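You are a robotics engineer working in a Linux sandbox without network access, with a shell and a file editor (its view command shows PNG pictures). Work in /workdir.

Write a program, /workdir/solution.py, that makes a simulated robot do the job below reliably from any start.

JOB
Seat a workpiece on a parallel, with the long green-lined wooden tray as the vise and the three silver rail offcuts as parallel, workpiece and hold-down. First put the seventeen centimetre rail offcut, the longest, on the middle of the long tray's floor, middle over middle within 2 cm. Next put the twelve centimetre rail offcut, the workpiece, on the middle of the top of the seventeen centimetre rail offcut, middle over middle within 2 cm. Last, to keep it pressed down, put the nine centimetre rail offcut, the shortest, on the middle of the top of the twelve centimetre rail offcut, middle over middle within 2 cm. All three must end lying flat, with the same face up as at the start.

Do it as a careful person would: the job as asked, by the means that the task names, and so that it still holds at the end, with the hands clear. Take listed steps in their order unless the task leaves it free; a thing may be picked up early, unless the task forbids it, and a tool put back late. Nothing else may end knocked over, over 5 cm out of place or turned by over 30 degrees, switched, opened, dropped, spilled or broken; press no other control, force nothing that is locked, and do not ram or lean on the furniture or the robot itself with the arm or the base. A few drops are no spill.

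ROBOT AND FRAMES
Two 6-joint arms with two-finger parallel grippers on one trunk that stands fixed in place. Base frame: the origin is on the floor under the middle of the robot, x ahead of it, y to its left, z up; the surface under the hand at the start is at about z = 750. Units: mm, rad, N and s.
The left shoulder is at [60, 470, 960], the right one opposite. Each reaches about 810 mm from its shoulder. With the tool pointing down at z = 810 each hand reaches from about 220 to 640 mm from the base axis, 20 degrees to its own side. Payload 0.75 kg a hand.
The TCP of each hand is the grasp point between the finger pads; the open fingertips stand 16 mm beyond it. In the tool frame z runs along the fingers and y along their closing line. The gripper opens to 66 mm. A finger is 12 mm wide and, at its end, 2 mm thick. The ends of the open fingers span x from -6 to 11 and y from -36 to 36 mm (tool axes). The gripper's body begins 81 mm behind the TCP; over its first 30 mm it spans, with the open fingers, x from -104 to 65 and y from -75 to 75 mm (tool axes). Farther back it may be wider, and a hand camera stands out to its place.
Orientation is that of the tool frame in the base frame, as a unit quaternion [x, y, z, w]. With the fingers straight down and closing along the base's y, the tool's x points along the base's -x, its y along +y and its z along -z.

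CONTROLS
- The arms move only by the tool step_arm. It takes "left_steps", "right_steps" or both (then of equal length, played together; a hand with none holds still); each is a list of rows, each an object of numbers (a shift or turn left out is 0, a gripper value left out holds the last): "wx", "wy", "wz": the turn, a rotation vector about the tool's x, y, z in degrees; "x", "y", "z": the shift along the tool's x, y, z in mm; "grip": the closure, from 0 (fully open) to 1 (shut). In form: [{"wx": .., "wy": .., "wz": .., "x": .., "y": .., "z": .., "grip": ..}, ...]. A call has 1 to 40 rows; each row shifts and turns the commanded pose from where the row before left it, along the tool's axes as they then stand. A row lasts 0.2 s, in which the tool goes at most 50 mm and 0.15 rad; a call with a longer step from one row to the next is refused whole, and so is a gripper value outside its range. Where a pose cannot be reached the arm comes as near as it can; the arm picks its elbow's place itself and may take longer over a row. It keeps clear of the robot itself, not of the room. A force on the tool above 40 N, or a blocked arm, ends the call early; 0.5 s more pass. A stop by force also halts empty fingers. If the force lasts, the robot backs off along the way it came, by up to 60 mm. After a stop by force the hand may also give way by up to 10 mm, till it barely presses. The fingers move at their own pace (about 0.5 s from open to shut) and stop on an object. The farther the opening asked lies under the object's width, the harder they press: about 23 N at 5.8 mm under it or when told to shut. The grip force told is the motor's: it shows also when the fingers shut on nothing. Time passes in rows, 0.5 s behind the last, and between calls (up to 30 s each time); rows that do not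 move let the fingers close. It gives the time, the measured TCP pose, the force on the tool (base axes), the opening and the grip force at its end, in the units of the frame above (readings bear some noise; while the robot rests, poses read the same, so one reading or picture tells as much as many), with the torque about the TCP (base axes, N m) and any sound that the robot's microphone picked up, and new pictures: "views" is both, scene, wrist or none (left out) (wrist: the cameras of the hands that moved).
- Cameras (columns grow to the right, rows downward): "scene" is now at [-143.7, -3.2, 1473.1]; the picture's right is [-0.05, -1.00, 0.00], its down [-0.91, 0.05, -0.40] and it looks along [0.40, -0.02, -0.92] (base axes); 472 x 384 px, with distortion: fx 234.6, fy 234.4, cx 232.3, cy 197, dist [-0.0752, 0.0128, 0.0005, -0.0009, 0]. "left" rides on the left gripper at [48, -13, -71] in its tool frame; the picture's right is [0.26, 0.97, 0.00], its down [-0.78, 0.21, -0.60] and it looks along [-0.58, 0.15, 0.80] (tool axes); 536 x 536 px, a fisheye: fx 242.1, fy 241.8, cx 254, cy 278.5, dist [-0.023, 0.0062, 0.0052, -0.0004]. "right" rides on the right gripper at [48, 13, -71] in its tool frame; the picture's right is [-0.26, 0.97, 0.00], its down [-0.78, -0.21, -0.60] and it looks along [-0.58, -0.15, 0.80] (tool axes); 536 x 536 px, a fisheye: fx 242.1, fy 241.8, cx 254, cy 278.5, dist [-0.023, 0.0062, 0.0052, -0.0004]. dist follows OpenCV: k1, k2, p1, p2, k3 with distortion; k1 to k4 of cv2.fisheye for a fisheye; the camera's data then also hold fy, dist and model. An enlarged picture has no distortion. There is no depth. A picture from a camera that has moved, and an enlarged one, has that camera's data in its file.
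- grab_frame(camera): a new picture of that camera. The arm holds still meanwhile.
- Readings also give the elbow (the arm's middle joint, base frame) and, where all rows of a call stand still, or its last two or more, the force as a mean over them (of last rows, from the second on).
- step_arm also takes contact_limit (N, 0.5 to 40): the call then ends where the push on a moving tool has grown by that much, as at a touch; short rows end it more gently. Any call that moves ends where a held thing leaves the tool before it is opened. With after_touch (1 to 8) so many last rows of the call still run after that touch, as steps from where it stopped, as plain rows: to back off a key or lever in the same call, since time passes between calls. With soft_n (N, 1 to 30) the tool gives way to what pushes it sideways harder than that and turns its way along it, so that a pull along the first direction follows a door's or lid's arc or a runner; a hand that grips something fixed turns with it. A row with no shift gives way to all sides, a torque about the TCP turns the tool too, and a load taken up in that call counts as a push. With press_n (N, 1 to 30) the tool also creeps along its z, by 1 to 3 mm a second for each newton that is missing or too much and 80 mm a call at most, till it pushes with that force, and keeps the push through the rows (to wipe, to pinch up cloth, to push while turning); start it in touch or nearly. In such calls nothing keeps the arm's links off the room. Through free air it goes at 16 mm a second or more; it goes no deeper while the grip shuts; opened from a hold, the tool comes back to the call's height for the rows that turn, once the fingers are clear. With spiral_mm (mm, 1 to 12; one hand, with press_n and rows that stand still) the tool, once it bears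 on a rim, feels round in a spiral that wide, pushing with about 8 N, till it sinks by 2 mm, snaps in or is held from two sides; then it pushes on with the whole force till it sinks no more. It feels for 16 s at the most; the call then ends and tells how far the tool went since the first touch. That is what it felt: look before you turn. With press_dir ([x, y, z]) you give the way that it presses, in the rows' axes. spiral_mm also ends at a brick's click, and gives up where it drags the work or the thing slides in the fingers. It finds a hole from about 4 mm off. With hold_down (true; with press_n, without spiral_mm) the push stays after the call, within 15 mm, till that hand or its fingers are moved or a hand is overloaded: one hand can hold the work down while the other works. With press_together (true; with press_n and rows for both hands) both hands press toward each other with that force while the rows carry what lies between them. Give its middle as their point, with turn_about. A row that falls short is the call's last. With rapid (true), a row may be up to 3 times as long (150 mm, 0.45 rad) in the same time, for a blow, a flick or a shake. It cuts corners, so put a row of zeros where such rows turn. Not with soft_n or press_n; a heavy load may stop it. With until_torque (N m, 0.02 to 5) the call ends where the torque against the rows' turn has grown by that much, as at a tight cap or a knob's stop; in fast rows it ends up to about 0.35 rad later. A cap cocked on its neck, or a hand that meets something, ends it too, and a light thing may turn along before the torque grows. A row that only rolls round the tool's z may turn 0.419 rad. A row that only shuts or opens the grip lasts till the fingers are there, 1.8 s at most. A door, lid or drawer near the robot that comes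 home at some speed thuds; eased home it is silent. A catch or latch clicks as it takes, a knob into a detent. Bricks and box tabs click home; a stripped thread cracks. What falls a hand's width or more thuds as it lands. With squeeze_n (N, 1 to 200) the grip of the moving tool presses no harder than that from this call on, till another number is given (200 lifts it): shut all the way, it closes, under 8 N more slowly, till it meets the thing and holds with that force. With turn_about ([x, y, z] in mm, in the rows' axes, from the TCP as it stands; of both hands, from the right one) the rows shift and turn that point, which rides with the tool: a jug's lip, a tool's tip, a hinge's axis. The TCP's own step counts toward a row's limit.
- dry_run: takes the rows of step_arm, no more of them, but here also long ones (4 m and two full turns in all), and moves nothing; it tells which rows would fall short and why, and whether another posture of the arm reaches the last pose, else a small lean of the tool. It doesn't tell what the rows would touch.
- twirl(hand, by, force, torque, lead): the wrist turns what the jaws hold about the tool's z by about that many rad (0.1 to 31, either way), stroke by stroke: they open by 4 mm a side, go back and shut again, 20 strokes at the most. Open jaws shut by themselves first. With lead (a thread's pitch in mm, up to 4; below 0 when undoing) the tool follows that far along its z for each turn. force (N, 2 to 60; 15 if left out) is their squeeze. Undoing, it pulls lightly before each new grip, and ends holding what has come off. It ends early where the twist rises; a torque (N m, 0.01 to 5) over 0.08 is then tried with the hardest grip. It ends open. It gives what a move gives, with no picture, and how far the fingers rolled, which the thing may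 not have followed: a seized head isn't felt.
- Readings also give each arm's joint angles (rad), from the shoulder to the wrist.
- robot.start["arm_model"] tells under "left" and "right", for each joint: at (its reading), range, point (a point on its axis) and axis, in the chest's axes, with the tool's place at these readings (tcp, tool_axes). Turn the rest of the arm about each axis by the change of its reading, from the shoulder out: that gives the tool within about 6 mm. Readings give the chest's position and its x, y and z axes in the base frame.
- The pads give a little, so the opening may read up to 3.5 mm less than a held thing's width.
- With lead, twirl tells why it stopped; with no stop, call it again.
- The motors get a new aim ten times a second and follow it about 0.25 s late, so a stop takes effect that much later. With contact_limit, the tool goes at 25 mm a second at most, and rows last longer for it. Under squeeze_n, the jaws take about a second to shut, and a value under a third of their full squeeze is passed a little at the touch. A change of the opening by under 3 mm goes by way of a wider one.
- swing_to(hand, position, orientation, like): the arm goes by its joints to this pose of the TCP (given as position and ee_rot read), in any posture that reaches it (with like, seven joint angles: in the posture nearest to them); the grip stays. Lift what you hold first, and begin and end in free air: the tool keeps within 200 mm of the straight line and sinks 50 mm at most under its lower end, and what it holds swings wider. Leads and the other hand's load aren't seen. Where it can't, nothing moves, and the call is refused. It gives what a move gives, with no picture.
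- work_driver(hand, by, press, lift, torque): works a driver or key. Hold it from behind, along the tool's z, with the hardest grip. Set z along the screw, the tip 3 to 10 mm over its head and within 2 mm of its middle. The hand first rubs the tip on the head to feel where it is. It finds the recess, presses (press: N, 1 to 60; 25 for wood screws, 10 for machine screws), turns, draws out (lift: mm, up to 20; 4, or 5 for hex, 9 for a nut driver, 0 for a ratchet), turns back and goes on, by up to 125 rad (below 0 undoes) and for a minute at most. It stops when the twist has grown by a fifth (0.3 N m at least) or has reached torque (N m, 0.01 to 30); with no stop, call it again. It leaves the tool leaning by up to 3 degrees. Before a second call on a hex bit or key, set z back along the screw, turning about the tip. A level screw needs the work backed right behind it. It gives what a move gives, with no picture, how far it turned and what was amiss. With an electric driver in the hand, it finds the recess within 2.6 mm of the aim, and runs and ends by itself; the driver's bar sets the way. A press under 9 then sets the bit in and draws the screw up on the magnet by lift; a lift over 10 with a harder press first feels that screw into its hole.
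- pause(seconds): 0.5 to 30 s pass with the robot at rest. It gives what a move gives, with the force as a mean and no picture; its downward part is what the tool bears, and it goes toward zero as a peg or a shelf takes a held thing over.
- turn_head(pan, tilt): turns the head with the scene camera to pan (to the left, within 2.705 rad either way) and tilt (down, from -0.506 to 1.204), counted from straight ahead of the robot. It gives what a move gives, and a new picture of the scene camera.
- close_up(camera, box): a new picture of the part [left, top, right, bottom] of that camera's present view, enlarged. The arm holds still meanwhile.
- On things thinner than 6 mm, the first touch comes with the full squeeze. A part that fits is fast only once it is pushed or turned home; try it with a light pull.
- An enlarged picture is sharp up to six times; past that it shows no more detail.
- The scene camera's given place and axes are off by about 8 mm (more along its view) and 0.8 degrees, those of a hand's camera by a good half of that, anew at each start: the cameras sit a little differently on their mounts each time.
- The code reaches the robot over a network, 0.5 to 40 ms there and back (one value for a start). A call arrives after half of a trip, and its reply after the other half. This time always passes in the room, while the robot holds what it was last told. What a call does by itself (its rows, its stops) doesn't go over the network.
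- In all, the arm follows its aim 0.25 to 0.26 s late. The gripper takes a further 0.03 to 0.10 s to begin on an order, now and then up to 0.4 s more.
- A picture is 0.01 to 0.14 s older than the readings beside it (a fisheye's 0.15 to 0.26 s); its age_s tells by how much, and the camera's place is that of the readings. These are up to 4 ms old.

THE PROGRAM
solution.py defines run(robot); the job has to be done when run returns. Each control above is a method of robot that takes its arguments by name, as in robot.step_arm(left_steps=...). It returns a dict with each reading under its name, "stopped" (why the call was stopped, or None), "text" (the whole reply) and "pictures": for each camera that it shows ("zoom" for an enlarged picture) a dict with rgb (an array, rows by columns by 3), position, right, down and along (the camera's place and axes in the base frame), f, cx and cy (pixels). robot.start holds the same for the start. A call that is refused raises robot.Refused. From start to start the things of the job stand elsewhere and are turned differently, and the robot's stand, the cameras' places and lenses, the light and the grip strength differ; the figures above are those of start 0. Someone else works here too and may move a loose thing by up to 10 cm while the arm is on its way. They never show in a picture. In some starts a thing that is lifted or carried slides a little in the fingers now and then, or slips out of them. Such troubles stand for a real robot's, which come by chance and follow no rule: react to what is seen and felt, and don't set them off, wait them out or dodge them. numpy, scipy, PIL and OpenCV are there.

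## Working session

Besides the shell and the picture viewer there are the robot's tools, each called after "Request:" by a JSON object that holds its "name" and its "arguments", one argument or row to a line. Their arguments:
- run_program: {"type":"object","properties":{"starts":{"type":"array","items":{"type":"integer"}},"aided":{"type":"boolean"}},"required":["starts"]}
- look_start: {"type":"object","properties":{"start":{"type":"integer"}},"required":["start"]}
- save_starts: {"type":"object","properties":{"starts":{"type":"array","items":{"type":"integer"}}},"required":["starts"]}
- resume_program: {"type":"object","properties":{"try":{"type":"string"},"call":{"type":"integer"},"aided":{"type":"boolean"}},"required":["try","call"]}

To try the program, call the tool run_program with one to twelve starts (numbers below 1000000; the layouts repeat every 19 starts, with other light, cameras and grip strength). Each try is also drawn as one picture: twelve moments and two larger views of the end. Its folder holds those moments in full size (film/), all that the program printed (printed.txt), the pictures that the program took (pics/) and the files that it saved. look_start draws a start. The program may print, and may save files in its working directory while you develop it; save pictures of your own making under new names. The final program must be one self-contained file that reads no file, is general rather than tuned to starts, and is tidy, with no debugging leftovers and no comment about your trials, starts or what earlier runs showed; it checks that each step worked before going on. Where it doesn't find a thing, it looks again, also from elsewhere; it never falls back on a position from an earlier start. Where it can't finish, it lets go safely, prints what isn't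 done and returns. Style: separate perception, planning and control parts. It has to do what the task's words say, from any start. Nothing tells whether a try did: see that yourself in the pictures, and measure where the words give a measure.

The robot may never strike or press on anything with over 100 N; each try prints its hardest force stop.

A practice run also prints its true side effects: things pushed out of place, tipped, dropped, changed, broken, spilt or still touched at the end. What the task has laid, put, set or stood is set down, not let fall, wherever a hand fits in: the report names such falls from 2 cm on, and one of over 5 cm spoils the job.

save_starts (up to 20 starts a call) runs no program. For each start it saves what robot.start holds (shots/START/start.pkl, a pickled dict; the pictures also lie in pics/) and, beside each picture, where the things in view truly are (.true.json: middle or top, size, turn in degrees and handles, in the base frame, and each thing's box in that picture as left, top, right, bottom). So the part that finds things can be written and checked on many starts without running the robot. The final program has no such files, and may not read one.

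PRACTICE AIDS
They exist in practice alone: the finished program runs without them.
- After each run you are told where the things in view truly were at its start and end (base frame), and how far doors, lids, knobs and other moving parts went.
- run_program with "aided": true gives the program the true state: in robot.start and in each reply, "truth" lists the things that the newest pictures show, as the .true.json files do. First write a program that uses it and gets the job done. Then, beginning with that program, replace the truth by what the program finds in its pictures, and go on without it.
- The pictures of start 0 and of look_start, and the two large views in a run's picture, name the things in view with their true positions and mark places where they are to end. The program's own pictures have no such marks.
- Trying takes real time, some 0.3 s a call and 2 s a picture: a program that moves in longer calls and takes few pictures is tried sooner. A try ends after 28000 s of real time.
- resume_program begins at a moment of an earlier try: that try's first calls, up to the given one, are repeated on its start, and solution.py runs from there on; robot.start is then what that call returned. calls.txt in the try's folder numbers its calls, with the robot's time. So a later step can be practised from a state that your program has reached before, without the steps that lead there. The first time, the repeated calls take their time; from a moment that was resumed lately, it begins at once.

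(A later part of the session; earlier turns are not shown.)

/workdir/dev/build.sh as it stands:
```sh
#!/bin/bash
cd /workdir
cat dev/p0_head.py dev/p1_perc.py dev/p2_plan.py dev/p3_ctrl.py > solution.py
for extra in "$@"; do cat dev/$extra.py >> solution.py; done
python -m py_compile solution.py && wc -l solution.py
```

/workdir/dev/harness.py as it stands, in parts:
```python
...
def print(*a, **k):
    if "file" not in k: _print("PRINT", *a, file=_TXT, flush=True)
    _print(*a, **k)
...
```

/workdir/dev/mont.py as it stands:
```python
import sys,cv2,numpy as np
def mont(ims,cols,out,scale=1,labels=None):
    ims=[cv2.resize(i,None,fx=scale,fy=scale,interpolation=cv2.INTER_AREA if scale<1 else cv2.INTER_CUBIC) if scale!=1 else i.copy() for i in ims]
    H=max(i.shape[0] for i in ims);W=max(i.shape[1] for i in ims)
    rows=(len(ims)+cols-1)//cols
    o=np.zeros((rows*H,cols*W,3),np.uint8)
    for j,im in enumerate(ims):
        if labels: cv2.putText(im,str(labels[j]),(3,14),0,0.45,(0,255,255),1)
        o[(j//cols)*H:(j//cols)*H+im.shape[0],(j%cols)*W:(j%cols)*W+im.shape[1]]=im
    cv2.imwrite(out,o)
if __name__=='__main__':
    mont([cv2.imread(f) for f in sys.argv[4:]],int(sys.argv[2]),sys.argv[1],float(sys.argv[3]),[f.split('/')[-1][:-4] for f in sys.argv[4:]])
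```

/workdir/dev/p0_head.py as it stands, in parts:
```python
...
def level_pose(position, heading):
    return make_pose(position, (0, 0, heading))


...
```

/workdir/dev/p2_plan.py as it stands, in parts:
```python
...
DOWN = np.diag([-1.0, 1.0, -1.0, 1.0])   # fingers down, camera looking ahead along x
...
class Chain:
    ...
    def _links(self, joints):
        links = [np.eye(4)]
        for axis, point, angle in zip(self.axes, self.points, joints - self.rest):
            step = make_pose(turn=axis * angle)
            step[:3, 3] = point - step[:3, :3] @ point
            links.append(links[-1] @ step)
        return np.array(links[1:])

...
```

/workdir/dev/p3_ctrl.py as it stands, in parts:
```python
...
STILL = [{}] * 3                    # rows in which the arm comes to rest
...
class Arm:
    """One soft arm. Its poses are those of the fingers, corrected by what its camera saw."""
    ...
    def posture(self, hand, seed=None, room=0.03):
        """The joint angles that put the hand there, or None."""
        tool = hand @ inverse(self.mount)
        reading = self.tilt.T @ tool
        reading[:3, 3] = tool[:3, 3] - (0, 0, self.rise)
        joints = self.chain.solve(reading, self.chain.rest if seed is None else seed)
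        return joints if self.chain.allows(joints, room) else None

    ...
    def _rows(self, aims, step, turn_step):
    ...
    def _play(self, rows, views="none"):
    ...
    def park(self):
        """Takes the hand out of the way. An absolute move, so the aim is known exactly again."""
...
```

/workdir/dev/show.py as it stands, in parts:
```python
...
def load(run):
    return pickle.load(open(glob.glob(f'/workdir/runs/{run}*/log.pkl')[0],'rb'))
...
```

```bash
cd /workdir; python dev/show.py 009_start0 1.0 28 30 31 45 52 53; python - <<'E'
import pickle,numpy as np
np.set_printoptions(precision=2,suppress=True,linewidth=220)
F=pickle.load(open('/workdir/runs/009_start0/fr.pkl','rb'))
I=lambda x:' '.join(f'{v:4d}' for v in np.round(np.array(x)*1000).astype(int))
for f in F[:48]:
    print(f['n'],f['side'][0],'H' if f['held'] else ' ',f['q'][1:3],'| moved',I(f['q']-f['before']),'| lead',I(f['aim']-f['q']),'|',''.join('-0+'[int(w)+1] for w in f['way']),'' if f['free'] else 'feel')
E
```

```text
10 r   [0.59 1.22] | moved  655  930 -821    6 -119 -282 | lead    1   -5  -15   -2    4   -7 | ++-+-- 
12 r   [0.88 0.73] | moved  303  289 -486   40  167 -348 | lead    2   -5  -18    0    8   -7 | ++-++- 
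15 r   [0.98 0.78] | moved  -14   98   51    2 -132   -4 | lead    1  -15    7    0  -11    5 | -+++-+ 
16 r   [0.98 0.79] | moved    1   -1    6    0  -15    9 | lead    5  -58    6    0  -12    3 | +-+0-+ 
17 r   [0.97 0.79] | moved    4  -10    2    1   -8  -10 | lead    4  -57    3   -1   -4    1 | +-000- 
19 r   [1.01 0.78] | moved   -2   38  -15   -1  -36   10 | lead   -1   -9  -10   -3   -4    6 | -+---+ 
20 r   [1.02 0.79] | moved   -1   10   12   -2   19    5 | lead    0  -15    4   -1   -2    1 | -++0+0 
21 r   [1.01 0.78] | moved   -1   -4   -8    3  -18   -1 | lead    1  -59   -7    0   -1   -2 | 0--+-- 
23 r   [1.02 0.77] | moved   -1    5  -12   -2   13   -3 | lead    2  -13   -4   -3    4    1 | 0+--+0 
24 r   [1.02 0.78] | moved    2    4   10   -2    9    4 | lead    4  -17    2   -1   -2    3 | +0+0++ 
25 r   [1.02 0.75] | moved    3   -1  -37   -1    5    0 | lead    0  -61   23    3  -15   -4 | 0--+-- 
26 r   [0.97 0.52] | moved   -1  -51 -223    6  284   10 | lead    1    6  -46   -3   25    6 | 0+-0++ 
33 r   [0.89 0.7 ] | moved  960 1223 -1332   48   62 -625 | lead    1   -6  -15    0    4   -1 | ++-++- 
36 r   [0.98 0.77] | moved  -14   87   71   -3 -170    6 | lead   -2  -14    8   -1   -3    2 | -++--+ 
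38 r   [1.01 0.8 ] | moved    0   24   34   -1  -46   -3 | lead   -3  -10   -2    5    0   -2 | -+++-- 
39 r   [1.02 0.77] | moved   -4    9  -29    8   15   -5 | lead   -1  -17    1    0   -6    3 | -+-++0 
40 r   [1.   0.79] | moved    0  -12   24   -3  -15    1 | lead    3  -56    1   -3   -1    6 | +-+--+ 
42 r   [1.  0.8] | moved    1   -1   10   -2  -13    8 | lead    3   -5  -24   -1   18    4 | 0+-0++ 
44 r   [1.05 0.79] | moved    1   43   -9   -1  -42   -4 | lead    2   -1  -15   -1   10   -1 | 0+-0-- 
45 r   [1.06 0.79] | moved    1   14    0    0   19    2 | lead    1  -10    0    3    2   -3 | 0++++0 
46 r   [1.06 0.8 ] | moved   -1   -7    8    3   -9   -2 | lead   -1  -55   -5    1   -1   -1 | --++-- 
49 r H [1.03 0.78] | moved    0  -27  -12   -2   40    1 | lead    0  -58  -13    1    3    5 | 0--0++ 
50 r H [1.   0.77] | moved    0  -32   -7    4   34    8 | lead    0  -53  -22   -1   11    1 | 0--+++ 
52 r H [0.6  1.51] | moved -232 -392  736    2 -329 -349 | lead   -1  -42  -10    1    1    2 | --++-- 
54 r H [0.72 1.32] | moved  -77  119 -192   -8   85  -62 | lead   -2  -10  -13    0    3   -3 | -+--+- 
55 r H [0.72 1.32] | moved    0   -7    2    4   -1   -2 | lead   -1  -54    2    2   -1   -6 | 0-++-- 
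56 r H [0.71 1.33] | moved    0   -8   10    0   -2   -6 | lead   -1  -52   -1    2    1   -2 | 0-+00- 
58 r H [0.74 1.23] | moved  -17   37 -100   11   76   29 | lead    0   -9  -10    3   -3    5 | -+-+++ 
59 r H [0.75 1.24] | moved    1    2   10    0  -12    5 | lead    5  -11   -5    3    2    4 | +0+0-+ 
60 r H [0.75 1.22] | moved    0    4  -17    2   13   -5 | lead    5  -14   -2    1   -6    1 | 00-0+- 
62 r H [0.81 1.24] | moved    2   56   17    7  -63   -8 | lead    3  -10   -5    1   -1    2 | 0+++-- 
63 r H [0.81 1.24] | moved   -2    0    2   -2   -2    5 | lead   -1  -10  -14    0    2    3 | -0--++ 
64 r H [0.81 1.24] | moved   -1    1   -4    2   -1   -2 | lead    0  -10  -15   -2    6   -1 | 00-0+- 
66 r H [0.81 1.25] | moved   -2    0   15    6  -25   -9 | lead   -3  -11    0    3   -7    1 | -0++-- feel
67 r H [0.81 1.25] | moved   -1    5    0    0   -6   -1 | lead   -2  -10    0    3   -5    2 | -++0-0 feel
68 r H [0.82 1.25] | moved   -1    4    0    3   -2    4 | lead   -1  -11    1    0   -7    1 | -++0-+ feel
69 r H [0.82 1.25] | moved   -1    1    3    0   -4    0 | lead    0   -9   -1   -1   -7   -3 | 0++--- feel
70 r H [0.82 1.25] | moved    1    1    1   -2   -2    2 | lead   -1   -6   -1    1  -10   -5 | 0++--- feel
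72 r   [0.76 1.24] | moved   -1  -57  -17   -1   66    5 | lead    0  -47   -9   -1    1    3 | 0---++ 
73 r   [0.7  1.21] | moved   -1  -61  -32   -1   91    0 | lead    2  -43  -15   -3    4   11 | 0---++ 
75 r   [0.65 1.1 ] | moved   -1  -53 -106   -3  161   18 | lead    2  -51   -7   -3    2    5 | 0---++ 
79 r   [-0.05  2.2 ] | moved  414  276  169   66 -460  367 | lead    1    8   -2    6   -8   -1 | ++++-+ 
82 r   [0.17 2.24] | moved   -6  227   43   21 -259   21 | lead   -6    3   -3   10   -2   -9 | -+++-+ 
84 r   [0.23 2.26] | moved  -10   60   15   17  -77  -21 | lead   -3    5   -2    5   -3   -4 | -+++-- 
85 r   [0.24 2.26] | moved    1    7    0   -1   -1    1 | lead    4    0   -2   -1   -3    0 | ++0--+ 
86 r   [0.22 2.26] | moved    9  -17    2  -10    0   13 | lead   -3  -29   -4    5   -4   -8 | +-0-0+ 
88 r   [0.24 2.26] | moved  -10   15    0   10   -1  -10 | lead   -3    0   -4    4   -5   -4 | -+0+-- 
89 r   [0.24 2.26] | moved    0   -3   -1   -2   -1    1 | lead    3  -31   -3    0   -5   -2 | +-0--+ 
```

View /workdir/dev/a.png

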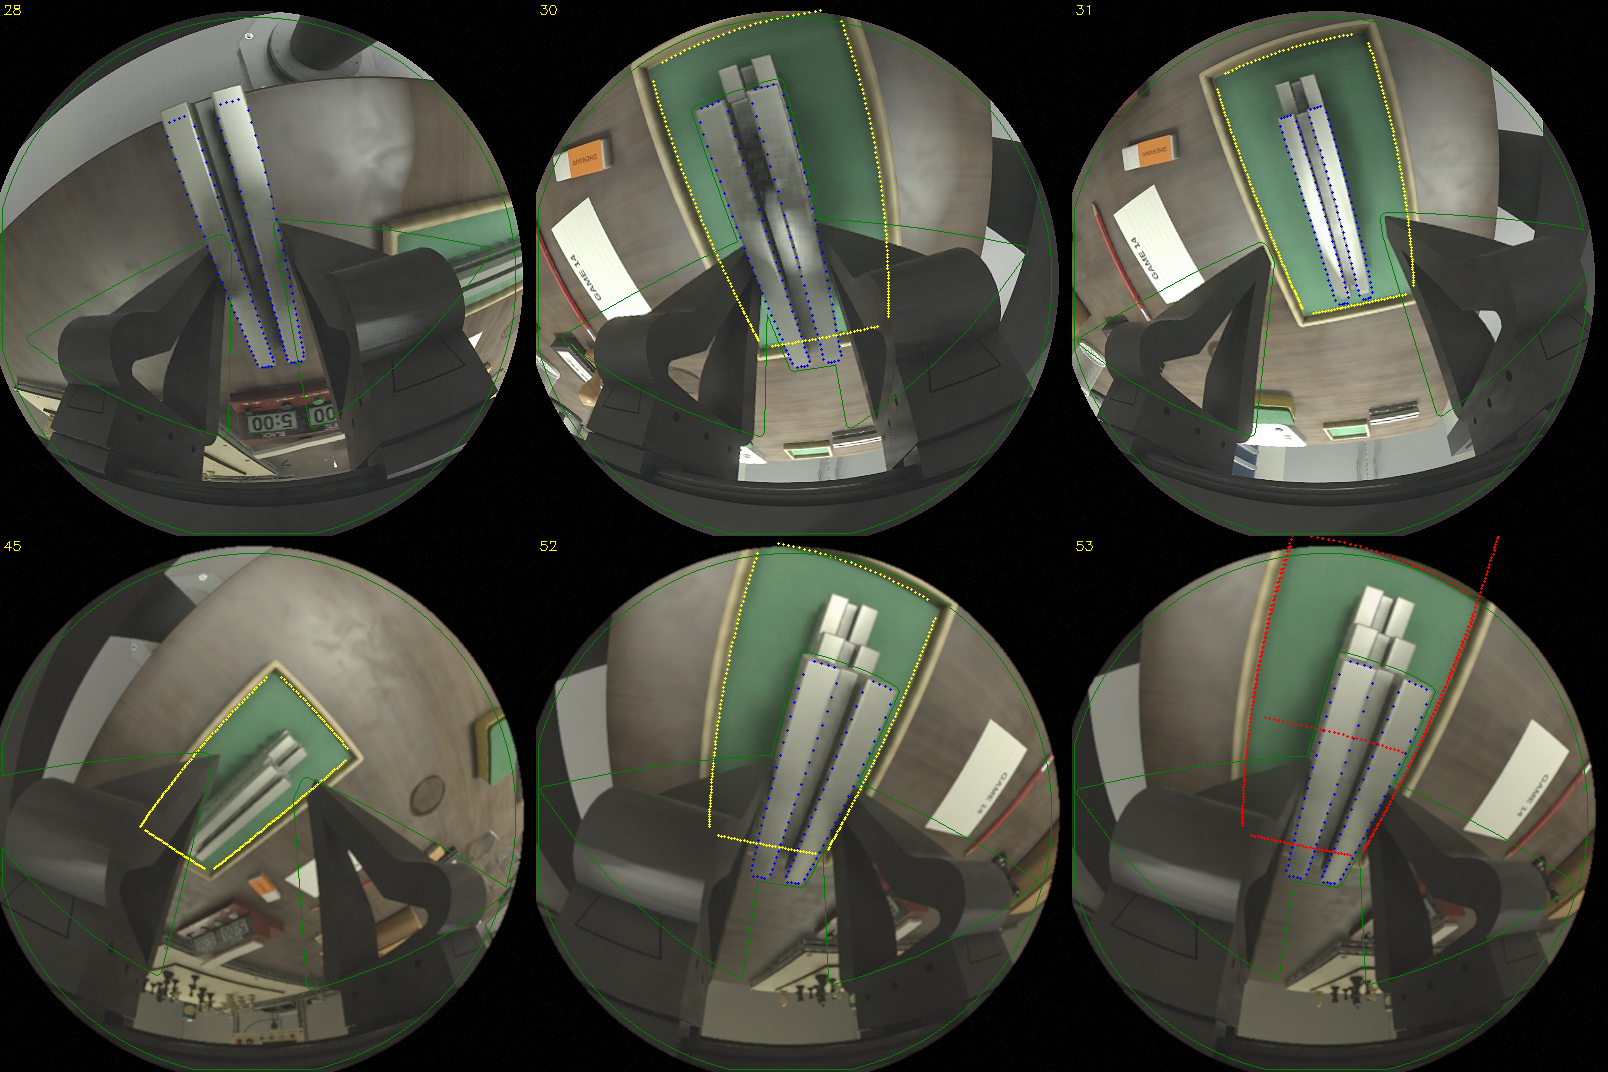

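```bash
cd /workdir; cat > dev/probe1.py <<'E'

def run(robot):
    import pickle
    arm = Arm(robot, "right"); arm.park()
    LOG = []
    def step(aim, tag, rows_extra=STILL, parts=1):
        aims = np.linspace(arm.aim, aim, parts + 1)[1:]
        rows = arm._rows(aims, 48, 0.145); arm.aim = np.array(aim)
        r = arm._play(rows + rows_extra)
        LOG.append(dict(tag=tag, aim=arm.aim.copy(), q=arm.joints.copy(), told=r["right_joint angles"], F=r.get("right_mean force", r["right_wrist_force"]), F1=r["right_wrist_force"], M=r["right_wrist_torque"], t=r["t"]))
    q = arm.posture(level_pose((280, 70, 860), np.pi / 2) @ DOWN)
    step(q + [0, -.01, -.01, 0, 0, 0], "go", parts=20)
    rng = np.random.default_rng(0)
    for k in range(4):
        step(arm.aim + [0, -.04, 0, 0, 0, 0], "sh-"); step(arm.aim + [0, .04, 0, 0, 0, 0], "sh+")
    for k in range(2):
        step(arm.aim + [0, -.04, 0, 0, 0, 0], "sh-5", parts=5); step(arm.aim + [0, .04, 0, 0, 0, 0], "sh+5", parts=5)
    for d in (1, 1, 1, 1, 1, -1, -1, -1, -1, -1, -1, 1, 1, 1, 1):
        step(arm.aim + [0, 0, .01 * d, 0, 0, 0], "el")
    for k in range(12):
        s = -.045 if k % 2 == 0 else .045
        step(arm.aim + [0, s, rng.choice([-.02, .02]), 0, rng.choice([-.01, .01]), 0], "mix")
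        step(arm.aim, "still")
    pickle.dump((LOG, robot.start), open("fr.pkl", "wb"))
E
dev/build.sh probe1
```

```text
1157 solution.py
```

Request:
{"name": "run_program", "arguments": {
  "starts": [0],
  "aided": true
}}

```text
start 0: the program ran to its end; ended at 79 s after 54 calls; force stops 0; side effects: none; picture: runs/010_start0/film.png
truly, at the start (base frame, mm): seventeen centimetre rail offcut middle [246.0, 83.0, 763.0], turned 0.0 degrees; capture tray top [373.0, -53.0, 755.0], turned 3.0 degrees; twelve centimetre rail offcut middle [285.0, -267.0, 763.0], turned -90.0 degrees; nine centimetre rail offcut middle [333.0, 343.0, 763.0], turned -90.0 degrees; capture tray middle [373.0, -53.0, 758.0], turned 3.0 degrees; eraser middle [515.0, -135.0, 756.0], turned -15.0 degrees; clock minutes button middle [521.0, -209.0, 771.0], slid to -0.0 (shut 0.0, open 3.0); clock start button middle [521.0, -248.0, 771.0], slid to -0.0 (shut 0.0, open 3.0); score card middle [560.0, -40.0, 750.0], turned -86.0 degrees; clock rocker middle [569.0, -270.0, 813.0], turned to -6.0 degrees (shut -6.0, open 6.0); clock reset button middle [521.0, -287.0, 771.0], slid to -0.0 (shut 0.0, open 3.0); chess clock middle [563.0, -270.0, 779.0], turned -90.0 degrees; clock power switch middle [521.0, -335.0, 772.0], slid to 14.0 (shut 0.0, open 14.0); pencil middle [635.0, -40.0, 754.0], turned -96.0 degrees; battery lid middle [610.0, -270.0, 778.0], turned to -0.0 degrees (shut 0.0, open 88.0); sponge middle [550.0, 265.0, 766.0]
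truly, at the end (base frame, mm): seventeen centimetre rail offcut middle [246.0, 83.0, 763.0], turned 0.0 degrees; capture tray top [373.0, -53.0, 755.0], turned 3.0 degrees; twelve centimetre rail offcut middle [285.0, -267.0, 763.0], turned -90.0 degrees; nine centimetre rail offcut middle [333.0, 343.0, 763.0], turned -90.0 degrees; capture tray middle [373.0, -53.0, 758.0], turned 3.0 degrees; score card middle [560.0, -40.0, 750.0], turned -86.0 degrees; eraser middle [515.0, -135.0, 756.0], turned -15.0 degrees; clock minutes button middle [521.0, -209.0, 771.0], slid to -0.0 (shut 0.0, open 3.0); sponge middle [550.0, 265.0, 766.0]; pencil middle [635.0, -40.0, 754.0], turned -96.0 degrees; clock start button middle [521.0, -248.0, 771.0], slid to -0.0 (shut 0.0, open 3.0); rubber stamp middle [670.0, 90.0, 789.0], turned -80.0 degrees; weighing tray middle [430.0, 420.0, 758.0], turned -90.0 degrees; clock reset button middle [521.0, -287.0, 771.0], slid to -0.0 (shut 0.0, open 3.0); clock rocker middle [569.0, -270.0, 813.0], turned to -6.0 degrees (shut -6.0, open 6.0); chess clock middle [563.0, -270.0, 779.0], turned -90.0 degrees
truly, parts that move: clock minutes button slides from 0 (shut) to 3 (open) mm: -0 at the start, -0 to -0 on the way, -0 at the end; clock start button slides from 0 (shut) to 3 (open) mm: -0 at the start, -0 to -0 on the way, -0 at the end; clock rocker turns from -6 (shut) to 6 (open) degrees: -6 at the start, -6 to -6 on the way, -6 at the end; clock reset button slides from 0 (shut) to 3 (open) mm: -0 at the start, -0 to -0 on the way, -0 at the end; clock power switch slides from 0 (shut) to 14 (open) mm: 14 at the start, 14 to 14 on the way, 14 at the end; battery lid turns from 0 (shut) to 88 (open) degrees: -0 at the start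, -0 to -0 on the way, -0 at the end
```

```bash
cd /workdir; cat > dev/t7.py <<'E'
import sys,glob
exec(open('/workdir/dev/show.py').read().split("if __name__")[0])
L,st=pickle.load(open(sorted(glob.glob('/workdir/runs/*/fr.pkl'))[-1],'rb'))
class R:start=st
arm=Arm(R,'right');c=arm.chain
I=lambda x:' '.join(f'{v:4d}' for v in np.round(np.array(x)*1000).astype(int))
last=None
for e in L:
    q=e['q'];links=c._links(q);now=links[-1]@c.tool
    axes=np.einsum("kij,kj->ki",links[:,:3,:3],c.axes);pts=np.einsum("kij,kj->ki",links[:,:3,:3],c.points)+links[:,:3,3]
    J=np.hstack([np.cross(axes,now[:3,3]-pts)/1000,axes])
    tau=-J@np.r_[e['F'],e['M']]
    if last: print(e['tag'].ljust(5),'daim',I((e['aim']-last['aim'])[[1,2,4]]),'| moved',I((q-last['q'])[[1,2,4]]),'| lead',I((e['aim']-q)[[1,2,4]]),'| tau',np.round(tau[[1,2,4]],2).tolist(),'| told-q',I((np.array(e['told'])[c.live]-q)[[1,2,4]]))
    last=e
E
python dev/t7.py
```

```text
sh-   daim  -40    0    0 | moved   -2  -13    9 | lead  -33  -23    8 | tau [-3.08, -2.48, -0.98] | told-q    2   -5    3
sh+   daim   40    0    0 | moved    6   -5    3 | lead    1  -18    6 | tau [1.82, 0.61, -0.51] | told-q    1   -1    1
sh-   daim  -40    0    0 | moved    0    7   -5 | lead  -39  -25   11 | tau [1.86, 5.34, 5.15] | told-q    1   -3    2
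sh+   daim   40    0    0 | moved    1   -3    0 | lead    0  -23   11 | tau [0.81, -0.45, -1.21] | told-q    0    0    0
sh-   daim  -40    0    0 | moved    2   -4    1 | lead  -42  -18   10 | tau [0.4, 2.97, 3.38] | told-q   -2    3   -1
sh+   daim   40    0    0 | moved   15  -24   17 | lead  -16    5   -7 | tau [-2.06, -4.44, -4.18] | told-q    0    2    0
sh-   daim  -40    0    0 | moved    0   -1   -2 | lead  -57    7   -5 | tau [0.17, 2.95, 3.62] | told-q   -1    1   -2
sh+   daim   40    0    0 | moved   -4   29  -23 | lead  -13  -22   17 | tau [2.69, 3.21, 2.08] | told-q    3   -7    5
sh-5  daim  -40    0    0 | moved  -11    1    7 | lead  -43  -23   10 | tau [0.73, 4.43, 5.02] | told-q    1   -1    1
sh+5  daim   40    0    0 | moved    7  -15    8 | lead  -10   -8    2 | tau [-3.49, -6.46, -5.58] | told-q   -2    6   -5
sh-5  daim  -40    0    0 | moved   -6   12   -8 | lead  -44  -20   11 | tau [-0.65, 1.83, 2.49] | told-q    1   -3    2
sh+5  daim   40    0    0 | moved    1   10   -6 | lead   -5  -30   16 | tau [2.73, 3.13, 1.95] | told-q    0   -1    0
el    daim    0   10    0 | moved    4   -9   14 | lead   -9  -11    2 | tau [-3.16, -6.04, -5.25] | told-q    1   -3    0
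el    daim    0   10    0 | moved    2   11   -5 | lead  -11  -12    7 | tau [2.69, 2.71, 1.6] | told-q   -1    0    0
el    daim    0   10    0 | moved   -1   11    1 | lead  -10  -13    7 | tau [-1.81, -3.74, -3.35] | told-q    0   -3    2
el    daim    0   10    0 | moved    3    6    2 | lead  -13   -8    5 | tau [2.66, 2.63, 1.41] | told-q   -1    2   -2
el    daim    0   10    0 | moved   -1   15   -2 | lead  -12  -13    6 | tau [2.61, 2.76, 1.53] | told-q    0   -1   -1
el    daim    0  -10    0 | moved   -1   -6   -4 | lead  -11  -17   10 | tau [0.38, -0.44, -0.92] | told-q    1   -3    3
el    daim    0  -10    0 | moved    6  -32   18 | lead  -17    4   -8 | tau [-3.38, -6.21, -5.27] | told-q   -3    4   -2
el    daim    0  -10    0 | moved    0   -3   -4 | lead  -17   -3   -3 | tau [-3.1, -5.44, -4.55] | told-q   -1    6   -3
el    daim    0  -10    0 | moved    1   -6   -6 | lead  -18   -7    2 | tau [0.31, -0.54, -0.89] | told-q   -2    5   -5
el    daim    0  -10    0 | moved   -4   -7    1 | lead  -14  -10    2 | tau [-3.42, -5.89, -4.93] | told-q    0   -1    2
el    daim    0  -10    0 | moved    1   -2   -7 | lead  -15  -17    9 | tau [-0.19, -1.08, -1.35] | told-q    2    0    0
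el    daim    0   10    0 | moved    2    1    9 | lead  -16   -8    0 | tau [-1.18, -2.33, -1.99] | told-q    0    2   -4
el    daim    0   10    0 | moved    0   12   -4 | lead  -16  -10    4 | tau [-0.17, -0.75, -0.81] | told-q    0    2    0
el    daim    0   10    0 | moved    1   15   -4 | lead  -18  -15    8 | tau [3.02, 3.83, 2.57] | told-q    0    1   -1
el    daim    0   10    0 | moved    1   18   -3 | lead  -18  -23   11 | tau [0.11, 0.41, 0.56] | told-q   -1    2   -1
mix   daim  -45   20   10 | moved  -17   14    8 | lead  -46  -17   13 | tau [1.33, 5.65, 5.85] | told-q    1    1   -1
still daim    0    0    0 | moved    0    0    1 | lead  -46  -17   12 | tau [0.97, 4.87, 5.18] | told-q   -1    1    0
mix   daim   45   20  -10 | moved    6    5   -1 | lead   -7   -3    3 | tau [2.31, 1.34, 0.08] | told-q    2   -3    1
still daim    0    0    0 | moved    3   -4    4 | lead  -10    2    0 | tau [2.3, 1.13, -0.15] | told-q   -1    3   -2
mix   daim  -45  -20  -10 | moved   -4   -1  -11 | lead  -51  -17    0 | tau [-3.08, -1.03, 0.52] | told-q    1   -1    1
still daim    0    0    0 | moved   -1    0    0 | lead  -50  -17    1 | tau [-2.62, -0.11, 1.33] | told-q    0   -2    2
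mix   daim   45  -20  -10 | moved    0  -20  -15 | lead   -5  -17    5 | tau [-1.49, -3.73, -3.66] | told-q    2   -3    0
still daim    0    0    0 | moved    0    0    0 | lead   -5  -16    5 | tau [-0.36, -2.59, -2.97] | told-q    2   -3    0
mix   daim  -45  -20   10 | moved    1  -37   20 | lead  -51    1   -5 | tau [-3.86, -2.9, -0.99] | told-q   -1   -1    0
still daim    0    0    0 | moved   -1   -2    0 | lead  -50    3   -6 | tau [-3.94, -2.68, -0.68] | told-q    0    1   -1
mix   daim   45   20   10 | moved   17    0   16 | lead  -22   23  -11 | tau [0.9, -0.2, -0.86] | told-q   -2    5   -2
still daim    0    0    0 | moved   -1    5   -3 | lead  -20   18   -8 | tau [2.77, 2.04, 0.71] | told-q   -1    1    1
mix   daim  -45   20   10 | moved   -5   23    9 | lead  -60   15   -7 | tau [2.26, 6.5, 6.38] | told-q   -1    3   -1
still daim    0    0    0 | moved    0    0    0 | lead  -60   15   -8 | tau [2.08, 6.45, 6.44] | told-q   -2    3   -1
mix   daim   45   20   10 | moved    1   21    9 | lead  -15   13   -7 | tau [2.69, 2.12, 0.7] | told-q   -1    5   -3
still daim    0    0    0 | moved   -1    4   -3 | lead  -14    9   -4 | tau [2.81, 1.88, 0.35] | told-q    0    1    0
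mix   daim  -45   20   10 | moved   -5   29    4 | lead  -54    0    2 | tau [1.62, 5.26, 5.13] | told-q    0    0    2
still daim    0    0    0 | moved   -1    0    1 | lead  -53    1    1 | tau [-1.29, 1.35, 2.39] | told-q    1    0    1
mix   daim   45   20   10 | moved    5   24    8 | lead  -14   -3    3 | tau [-0.32, -2.11, -2.1] | told-q    1    0    1
still daim    0    0    0 | moved    0    0    0 | lead  -14   -3    3 | tau [-1.94, -4.64, -4.0] | told-q    1   -2    1
mix   daim  -45  -20   10 | moved    0  -27   20 | lead  -58    3   -6 | tau [-1.69, 0.92, 1.96] | told-q   -1    1    0
still daim    0    0    0 | moved   -2    3   -3 | lead  -56    0   -3 | tau [0.24, 3.81, 4.11] | told-q    1   -1    1
mix   daim   45   20  -10 | moved    9    4   -3 | lead  -20   16   -9 | tau [1.1, -0.18, -0.71] | told-q   -1    2   -2
still daim    0    0    0 | moved    1   -1    1 | lead  -21   17  -10 | tau [-0.49, -2.34, -2.24] | told-q   -2    3   -3
```

```bash
cd /workdir; grep -v '^   c' runs/009_start4/trace.txt | grep -v dry | cut -c1-170 | sed -n '5,90p'
```

```text
PLAN 170 right pitch 0 lean 0 [236.7 -68.7 762.5] h89.8 p0.0 -> [379.9 -61.4 766.6] h89.8 p0.0 spots 5
  #4 fingers [5.2 1.8 4.1]
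  #4 tray None true [380.0, -50.0, 758.0] 0.0
  #4 tray [373.8 -48.1 755. ] h90.0 p0.0 tilt [-2.   0.9] rise 3.2 true [380.0, -50.0, 758.0] 0.0
  #5 find [170] 170 [228.7 -57.1 762. ] h89.7 p-0.2 true [235.0, -58.0, 763.0] 0.0
  #6 trackL 170 None d None si0.67/1.0 sl0.71/1.0 fr0.00/1.0 ba0.00/1.0 true [244.0, 13.0, 763.0] 0.0
  #7 find [170] 170 [237.   13.  763.7] h89.3 p-0.2 true [244.0, 13.0, 763.0] 0.0
PRINT Setback: the rail has moved.
PLAN 170 right pitch 0 lean 0 [237.   13.  763.7] h89.3 p0.0 -> [373.8 -48.1 767.5] h90.0 p0.0 spots 5
  #8 find [170] 170 [236.9  14.4 761.7] h89.6 p-0.1 true [244.0, 13.0, 763.0] 0.0
  #9 trackL 170 [237.4  13.5 761.3] h89.5 p0.6 d [-0.9 -0.5 -0.3] si0.99/1.0 sl1.00/1.0 fr1.00/1.0 ba1.00/1.0 true [244.0, 13.0, 763.0] 0.0
  #10 trackL 170 [237.9  13.2 761.5] h89.5 p0.7 d [-0.3 -0.5  0.1] si0.93/1.0 sl1.00/1.0 fr1.00/1.0 ba1.00/1.0 true [244.0, 13.0, 763.0] 0.0
  #11 trackL 170 [238.1  13.1 761.6] h89.5 p0.6 d [-0.1 -0.3  0.1] si1.00/0.9 sl0.99/1.0 fr1.00/1.0 ba0.00/0.0 true [244.0, 13.0, 763.0] 0.0
  #12 trackH 170 [235.6  13.2 806.8] h89.6 p1.5 d [-0.7  1.4  0.4] si0.88/0.6 sl0.97/1.0 fr1.00/0.9 ba0.00/0.0 true [242.0, 14.0, 807.0] 0.0
     held [3.9 0.3 9.2] h-0.2 p1.7
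  #13 trackH 170 [325.4 -48.  805.7] h90.0 p-0.1 d [ 1.5 -0.4 -1.5] si0.84/0.6 sl0.99/1.0 fr1.00/0.9 ba0.00/0.0 true [330.0, -48.0, 808.0] 0.0
     held [ 2.3 -0.2 10.7] h-0.1 p1.2
  #14 trackH 170 [373.4 -48.1 804.8] h90.2 p-0.2 d [-0.1  0.2  0.4] si0.80/0.6 sl0.97/1.0 fr1.00/0.9 ba0.00/0.0 true [378.0, -48.0, 806.0] 0.0
     held [ 2.4  0.1 10.3] h-0.1 p1.1
  #14 tray [376.2 -50.3 755. ] h89.8 p0.0 tilt [-2.1  0.9] rise 2.9 true [380.0, -50.0, 758.0] 0.0
  #15 trackH 170 [375.9 -53.8 779.5] h89.9 p0.8 d [-4.3  0.2  1.8] si0.96/0.6 sl1.00/1.0 fr1.00/0.9 ba0.00/0.0 true [380.0, -49.0, 780.0] 0.0
     held [6.7 0.3 8.6] h-0.2 p1.7
  #15 tray [376.3 -50.7 755. ] h89.7 p0.0 tilt [-2.2  1. ] rise 3.0 true [380.0, -50.0, 758.0] 0.0
  #16 trackH 170 [376.3 -49.1 777.7] h89.6 p-0.2 d [ 1.  -0.2 -0.3] si1.00/0.6 sl0.99/1.0 fr1.00/0.9 ba0.00/0.0 true [380.0, -46.0, 778.0] 0.0
     held [5.7 0.  8.9] h-0.2 p1.5
  #16 tray [375.9 -51.  755. ] h89.7 p0.0 tilt [-2.2  1.3] rise 2.9 true [380.0, -50.0, 758.0] 0.0
  #17 tray [376.1 -49.4 755. ] h89.9 p0.0 tilt [-2.   1.1] rise 3.0 true [380.0, -50.0, 758.0] 0.0
  #17 trackL 170 [377.  -45.8 767.5] h89.6 p-0.2 d [ 3.5 -0.9  0. ] si1.00/1.0 sl0.89/1.0 fr1.00/1.0 ba1.00/1.0 true [381.0, -46.0, 768.0] 0.0
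PLAN 120 right pitch 5 lean 0 [ 290.2 -384.2  762.5] h179.5 p0.0 -> [377.  -45.8 792.5] h89.6 p0.0 spots 5
  #18 find [120] 120 [ 295.9 -374.3  758.8] h-0.8 p2.6 true [290.0, -374.0, 763.0] -90.0
  #19 trackL 120 [ 294.1 -375.1  758.8] h179.4 p0.4 d [ 1.8  0.8 -0. ] si0.93/1.0 sl0.97/1.0 fr0.00/1.0 ba1.00/1.0 true [290.0, -374.0, 763.0] -90.0
  #20 trackL 120 [ 294.  -375.4  759. ] h179.3 p0.6 d [0.1 0.4 0.2] si0.86/1.0 sl0.93/1.0 fr0.00/1.0 ba1.00/1.0 true [290.0, -374.0, 763.0] -90.0
  #21 trackL 120 [ 293.7 -375.4  759. ] h179.2 p1.9 d [ 0.3  0.  -0. ] si0.67/0.9 sl0.91/1.0 fr0.00/1.0 ba1.00/1.0 true [290.0, -374.0, 763.0] -90.0
  #22 trackH 120 [ 292.4 -377.5  809.5] h179.2 p1.9 d [ 0.2  1.6 -0.7] si0.64/0.6 sl0.95/1.0 fr1.00/0.8 ba1.00/1.0 true [289.0, -377.0, 814.0] -90.0
     held [4.1 0.4 8.3] h0.2 p-2.8
  #23 trackH 120 [329.5 -43.  812.7] h89.8 p-1.6 d [-0.2 -0.8  1.7] si0.94/0.6 sl0.98/1.0 fr1.00/0.9 ba1.00/1.0 true [334.0, -43.0, 814.0] 180.0
     held [ 4.2 -0.4  6.6] h-0.1 p-5.0
  #24 trackH 120 [374.8 -47.  805.6] h89.5 p0.1 d [-0.1  0.4 -0.3] si0.85/0.6 sl1.00/1.0 fr1.00/0.9 ba1.00/1.0 true [378.0, -47.0, 807.0] 180.0
     held [ 4.3 -0.1  6.9] h0.1 p-4.8
  #24 tray [376.5 -50.5 755. ] h89.5 p0.0 tilt [-2.1  1.2] rise 2.4 true [380.0, -50.0, 758.0] 0.0
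  #25 trackH 120 [376.8 -48.4 801. ] h89.2 p-0.2 d [ 0.3 -0.1  0.1] si0.82/0.6 sl0.98/1.0 fr1.00/0.9 ba1.00/1.0 true [380.0, -48.0, 803.0] 180.0
     held [ 4.  -0.2  6.8] h0.0 p-4.8
  #25 tray [376.8 -50.3 755. ] h89.5 p0.0 tilt [-2.1  1.2] rise 2.4 true [380.0, -50.0, 758.0] 0.0
  #23 trackL 170 [377.7 -46.7 764.9] h88.9 p-1.1 d [ 0.1  0.  -2.6] si1.00/0.6 sl1.00/0.6 fr0.00/0.0 ba1.00/1.0 true [381.0, -46.0, 768.0] 0.0
  #26 tray [378.2 -49.1 755. ] h89.6 p0.0 tilt [-2.   0.5] rise 2.4 true [380.0, -50.0, 758.0] 0.0
  #26 trackL 120 [378.2 -43.9 798.4] h90.0 p6.3 d [1.7 0.9 5.9] si0.69/1.0 sl0.93/1.0 fr1.00/1.0 ba1.00/1.0 true [382.0, -46.0, 793.0] 180.0
PRINT Setback: the 120 mm rail is not on its seat.
  #28 tray [380.  -61.4 754.4] h89.8 p0.0 true [380.0, -50.0, 758.0] 0.0
  #28 find [120, 90] 90 [270.3 173.1 759.4] h-0.4 p0.0 true [267.0, 185.0, 763.0] -90.0; 120 [381.  -56.8 793.7] h89.4 p0.0 true [382.0, -46.0, 793.0] 180.0
  #29 find [] 
  #30 find [] 
PLAN 120 right pitch 0 lean 0 [381.  -56.8 762.5] h89.4 p0.0 -> [380.6 -57.9 791.9] h89.6 p0.0 spots 12
  #31 find [120] 
PRINT Setback: the rail is not where it was.
  #33 tray [379.8 -61.3 754.7] h89.8 p0.0 true [380.0, -50.0, 758.0] 0.0
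  #33 find [120, 90] 90 [270.3 173.1 759.4] h-0.4 p0.0 true [267.0, 185.0, 763.0] -90.0; 120 [380.9 -56.8 793.8] h89.4 p0.0 true [382.0, -46.0, 793.0] 180.0
  #34 find [] 
  #35 find [] 
PLAN 120 right pitch 0 lean 0 [380.9 -56.8 762.5] h89.4 p0.0 -> [380.4 -57.8 792.2] h89.6 p0.0 spots 12
  #36 find [120] 
PRINT Setback: the rail is not where it was.
  #38 tray [379.8 -61.3 754.7] h89.8 p0.0 true [380.0, -50.0, 758.0] 0.0
  #38 find [120, 90] 90 [270.3 173.1 759.4] h-0.4 p0.0 true [267.0, 185.0, 763.0] -90.0; 120 [380.9 -56.8 793.8] h89.4 p0.0 true [382.0, -46.0, 793.0] 180.0
  #39 find [] 
  #40 find [] 
PLAN 120 right pitch 0 lean 0 [380.9 -56.8 762.5] h89.4 p0.0 -> [380.4 -57.8 792.2] h89.6 p0.0 spots 12
  #41 find [120] 120 [379.  -45.2 791.6] h89.3 p-1.6 true [382.0, -46.0, 793.0] 180.0
  #42 trackL 120 [378.6 -45.1 791.9] h89.4 p2.1 d [0.1 0.4 0.3] si1.00/1.0 sl0.97/1.0 fr0.75/1.0 ba1.00/1.0 true [382.0, -46.0, 793.0] 180.0
  #43 trackL 120 [378.2 -45.6 790.9] h89.4 p1.4 d [-0.5  0.4 -1. ] si1.00/1.0 sl0.98/1.0 fr1.00/1.0 ba1.00/1.0 true [382.0, -46.0, 793.0] 180.0
  #44 trackL 120 [378.  -46.  791.3] h89.4 p1.6 d [-0.4  0.2  0.4] si0.91/1.0 sl0.97/1.0 fr1.00/1.0 ba1.00/1.0 true [382.0, -46.0, 793.0] 180.0
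  #45 trackH 120 [379.2 -47.5 816.7] h89.4 p0.9 d [ 0.2 -1.  -0.1] si0.85/0.6 sl0.98/1.0 fr1.00/0.9 ba1.00/1.0 true [383.0, -47.0, 818.0] 180.0
     held [3.8 0.4 7.9] h0.1 p1.0
  #46 trackH 120 [331.9 -57.3 810.7] h89.5 p0.4 d [-0.1 -0.3 -0.3] si0.91/0.6 sl0.97/1.0 fr1.00/0.9 ba1.00/1.0 true [336.0, -57.0, 813.0] 180.0
     held [3.9 0.  8.2] h-0.1 p0.9
  #47 trackH 120 [378.5 -60.2 806.8] h89.2 p-0.3 d [-0.1  0.4  0.4] si0.76/0.6 sl0.97/1.0 fr1.00/0.9 ba1.00/1.0 true [383.0, -60.0, 808.0] 180.0
     held [3.9 0.4 7.8] h0.2 p0.7
  #47 tray None true [380.0, -50.0, 758.0] 0.0
  #47 tray [376.7 -50.1 755. ] h89.8 p0.0 tilt [-2.1  0.8] rise 2.9 true [380.0, -50.0, 758.0] 0.0
  #48 trackH 120 [378.4 -46.3 803.6] h89.5 p0.4 d [ 0.  -0.1  0. ] si0.79/0.6 sl1.00/1.0 fr1.00/0.9 ba1.00/1.0 true [383.0, -46.0, 804.0] 180.0
     held [3.9 0.3 7.8] h0.0 p0.8
  #48 tray None true [380.0, -50.0, 758.0] 0.0
  #48 tray None true [380.0, -50.0, 758.0] 0.0
PRINT Setback: the tray is not where it was.
PRINT [array([[ 1. ,  0. ,  0. ,  3.5],
       [-0. ,  1. ,  0. , -0.9],
       [ 0. ,  0. ,  1. , 12.5],
```

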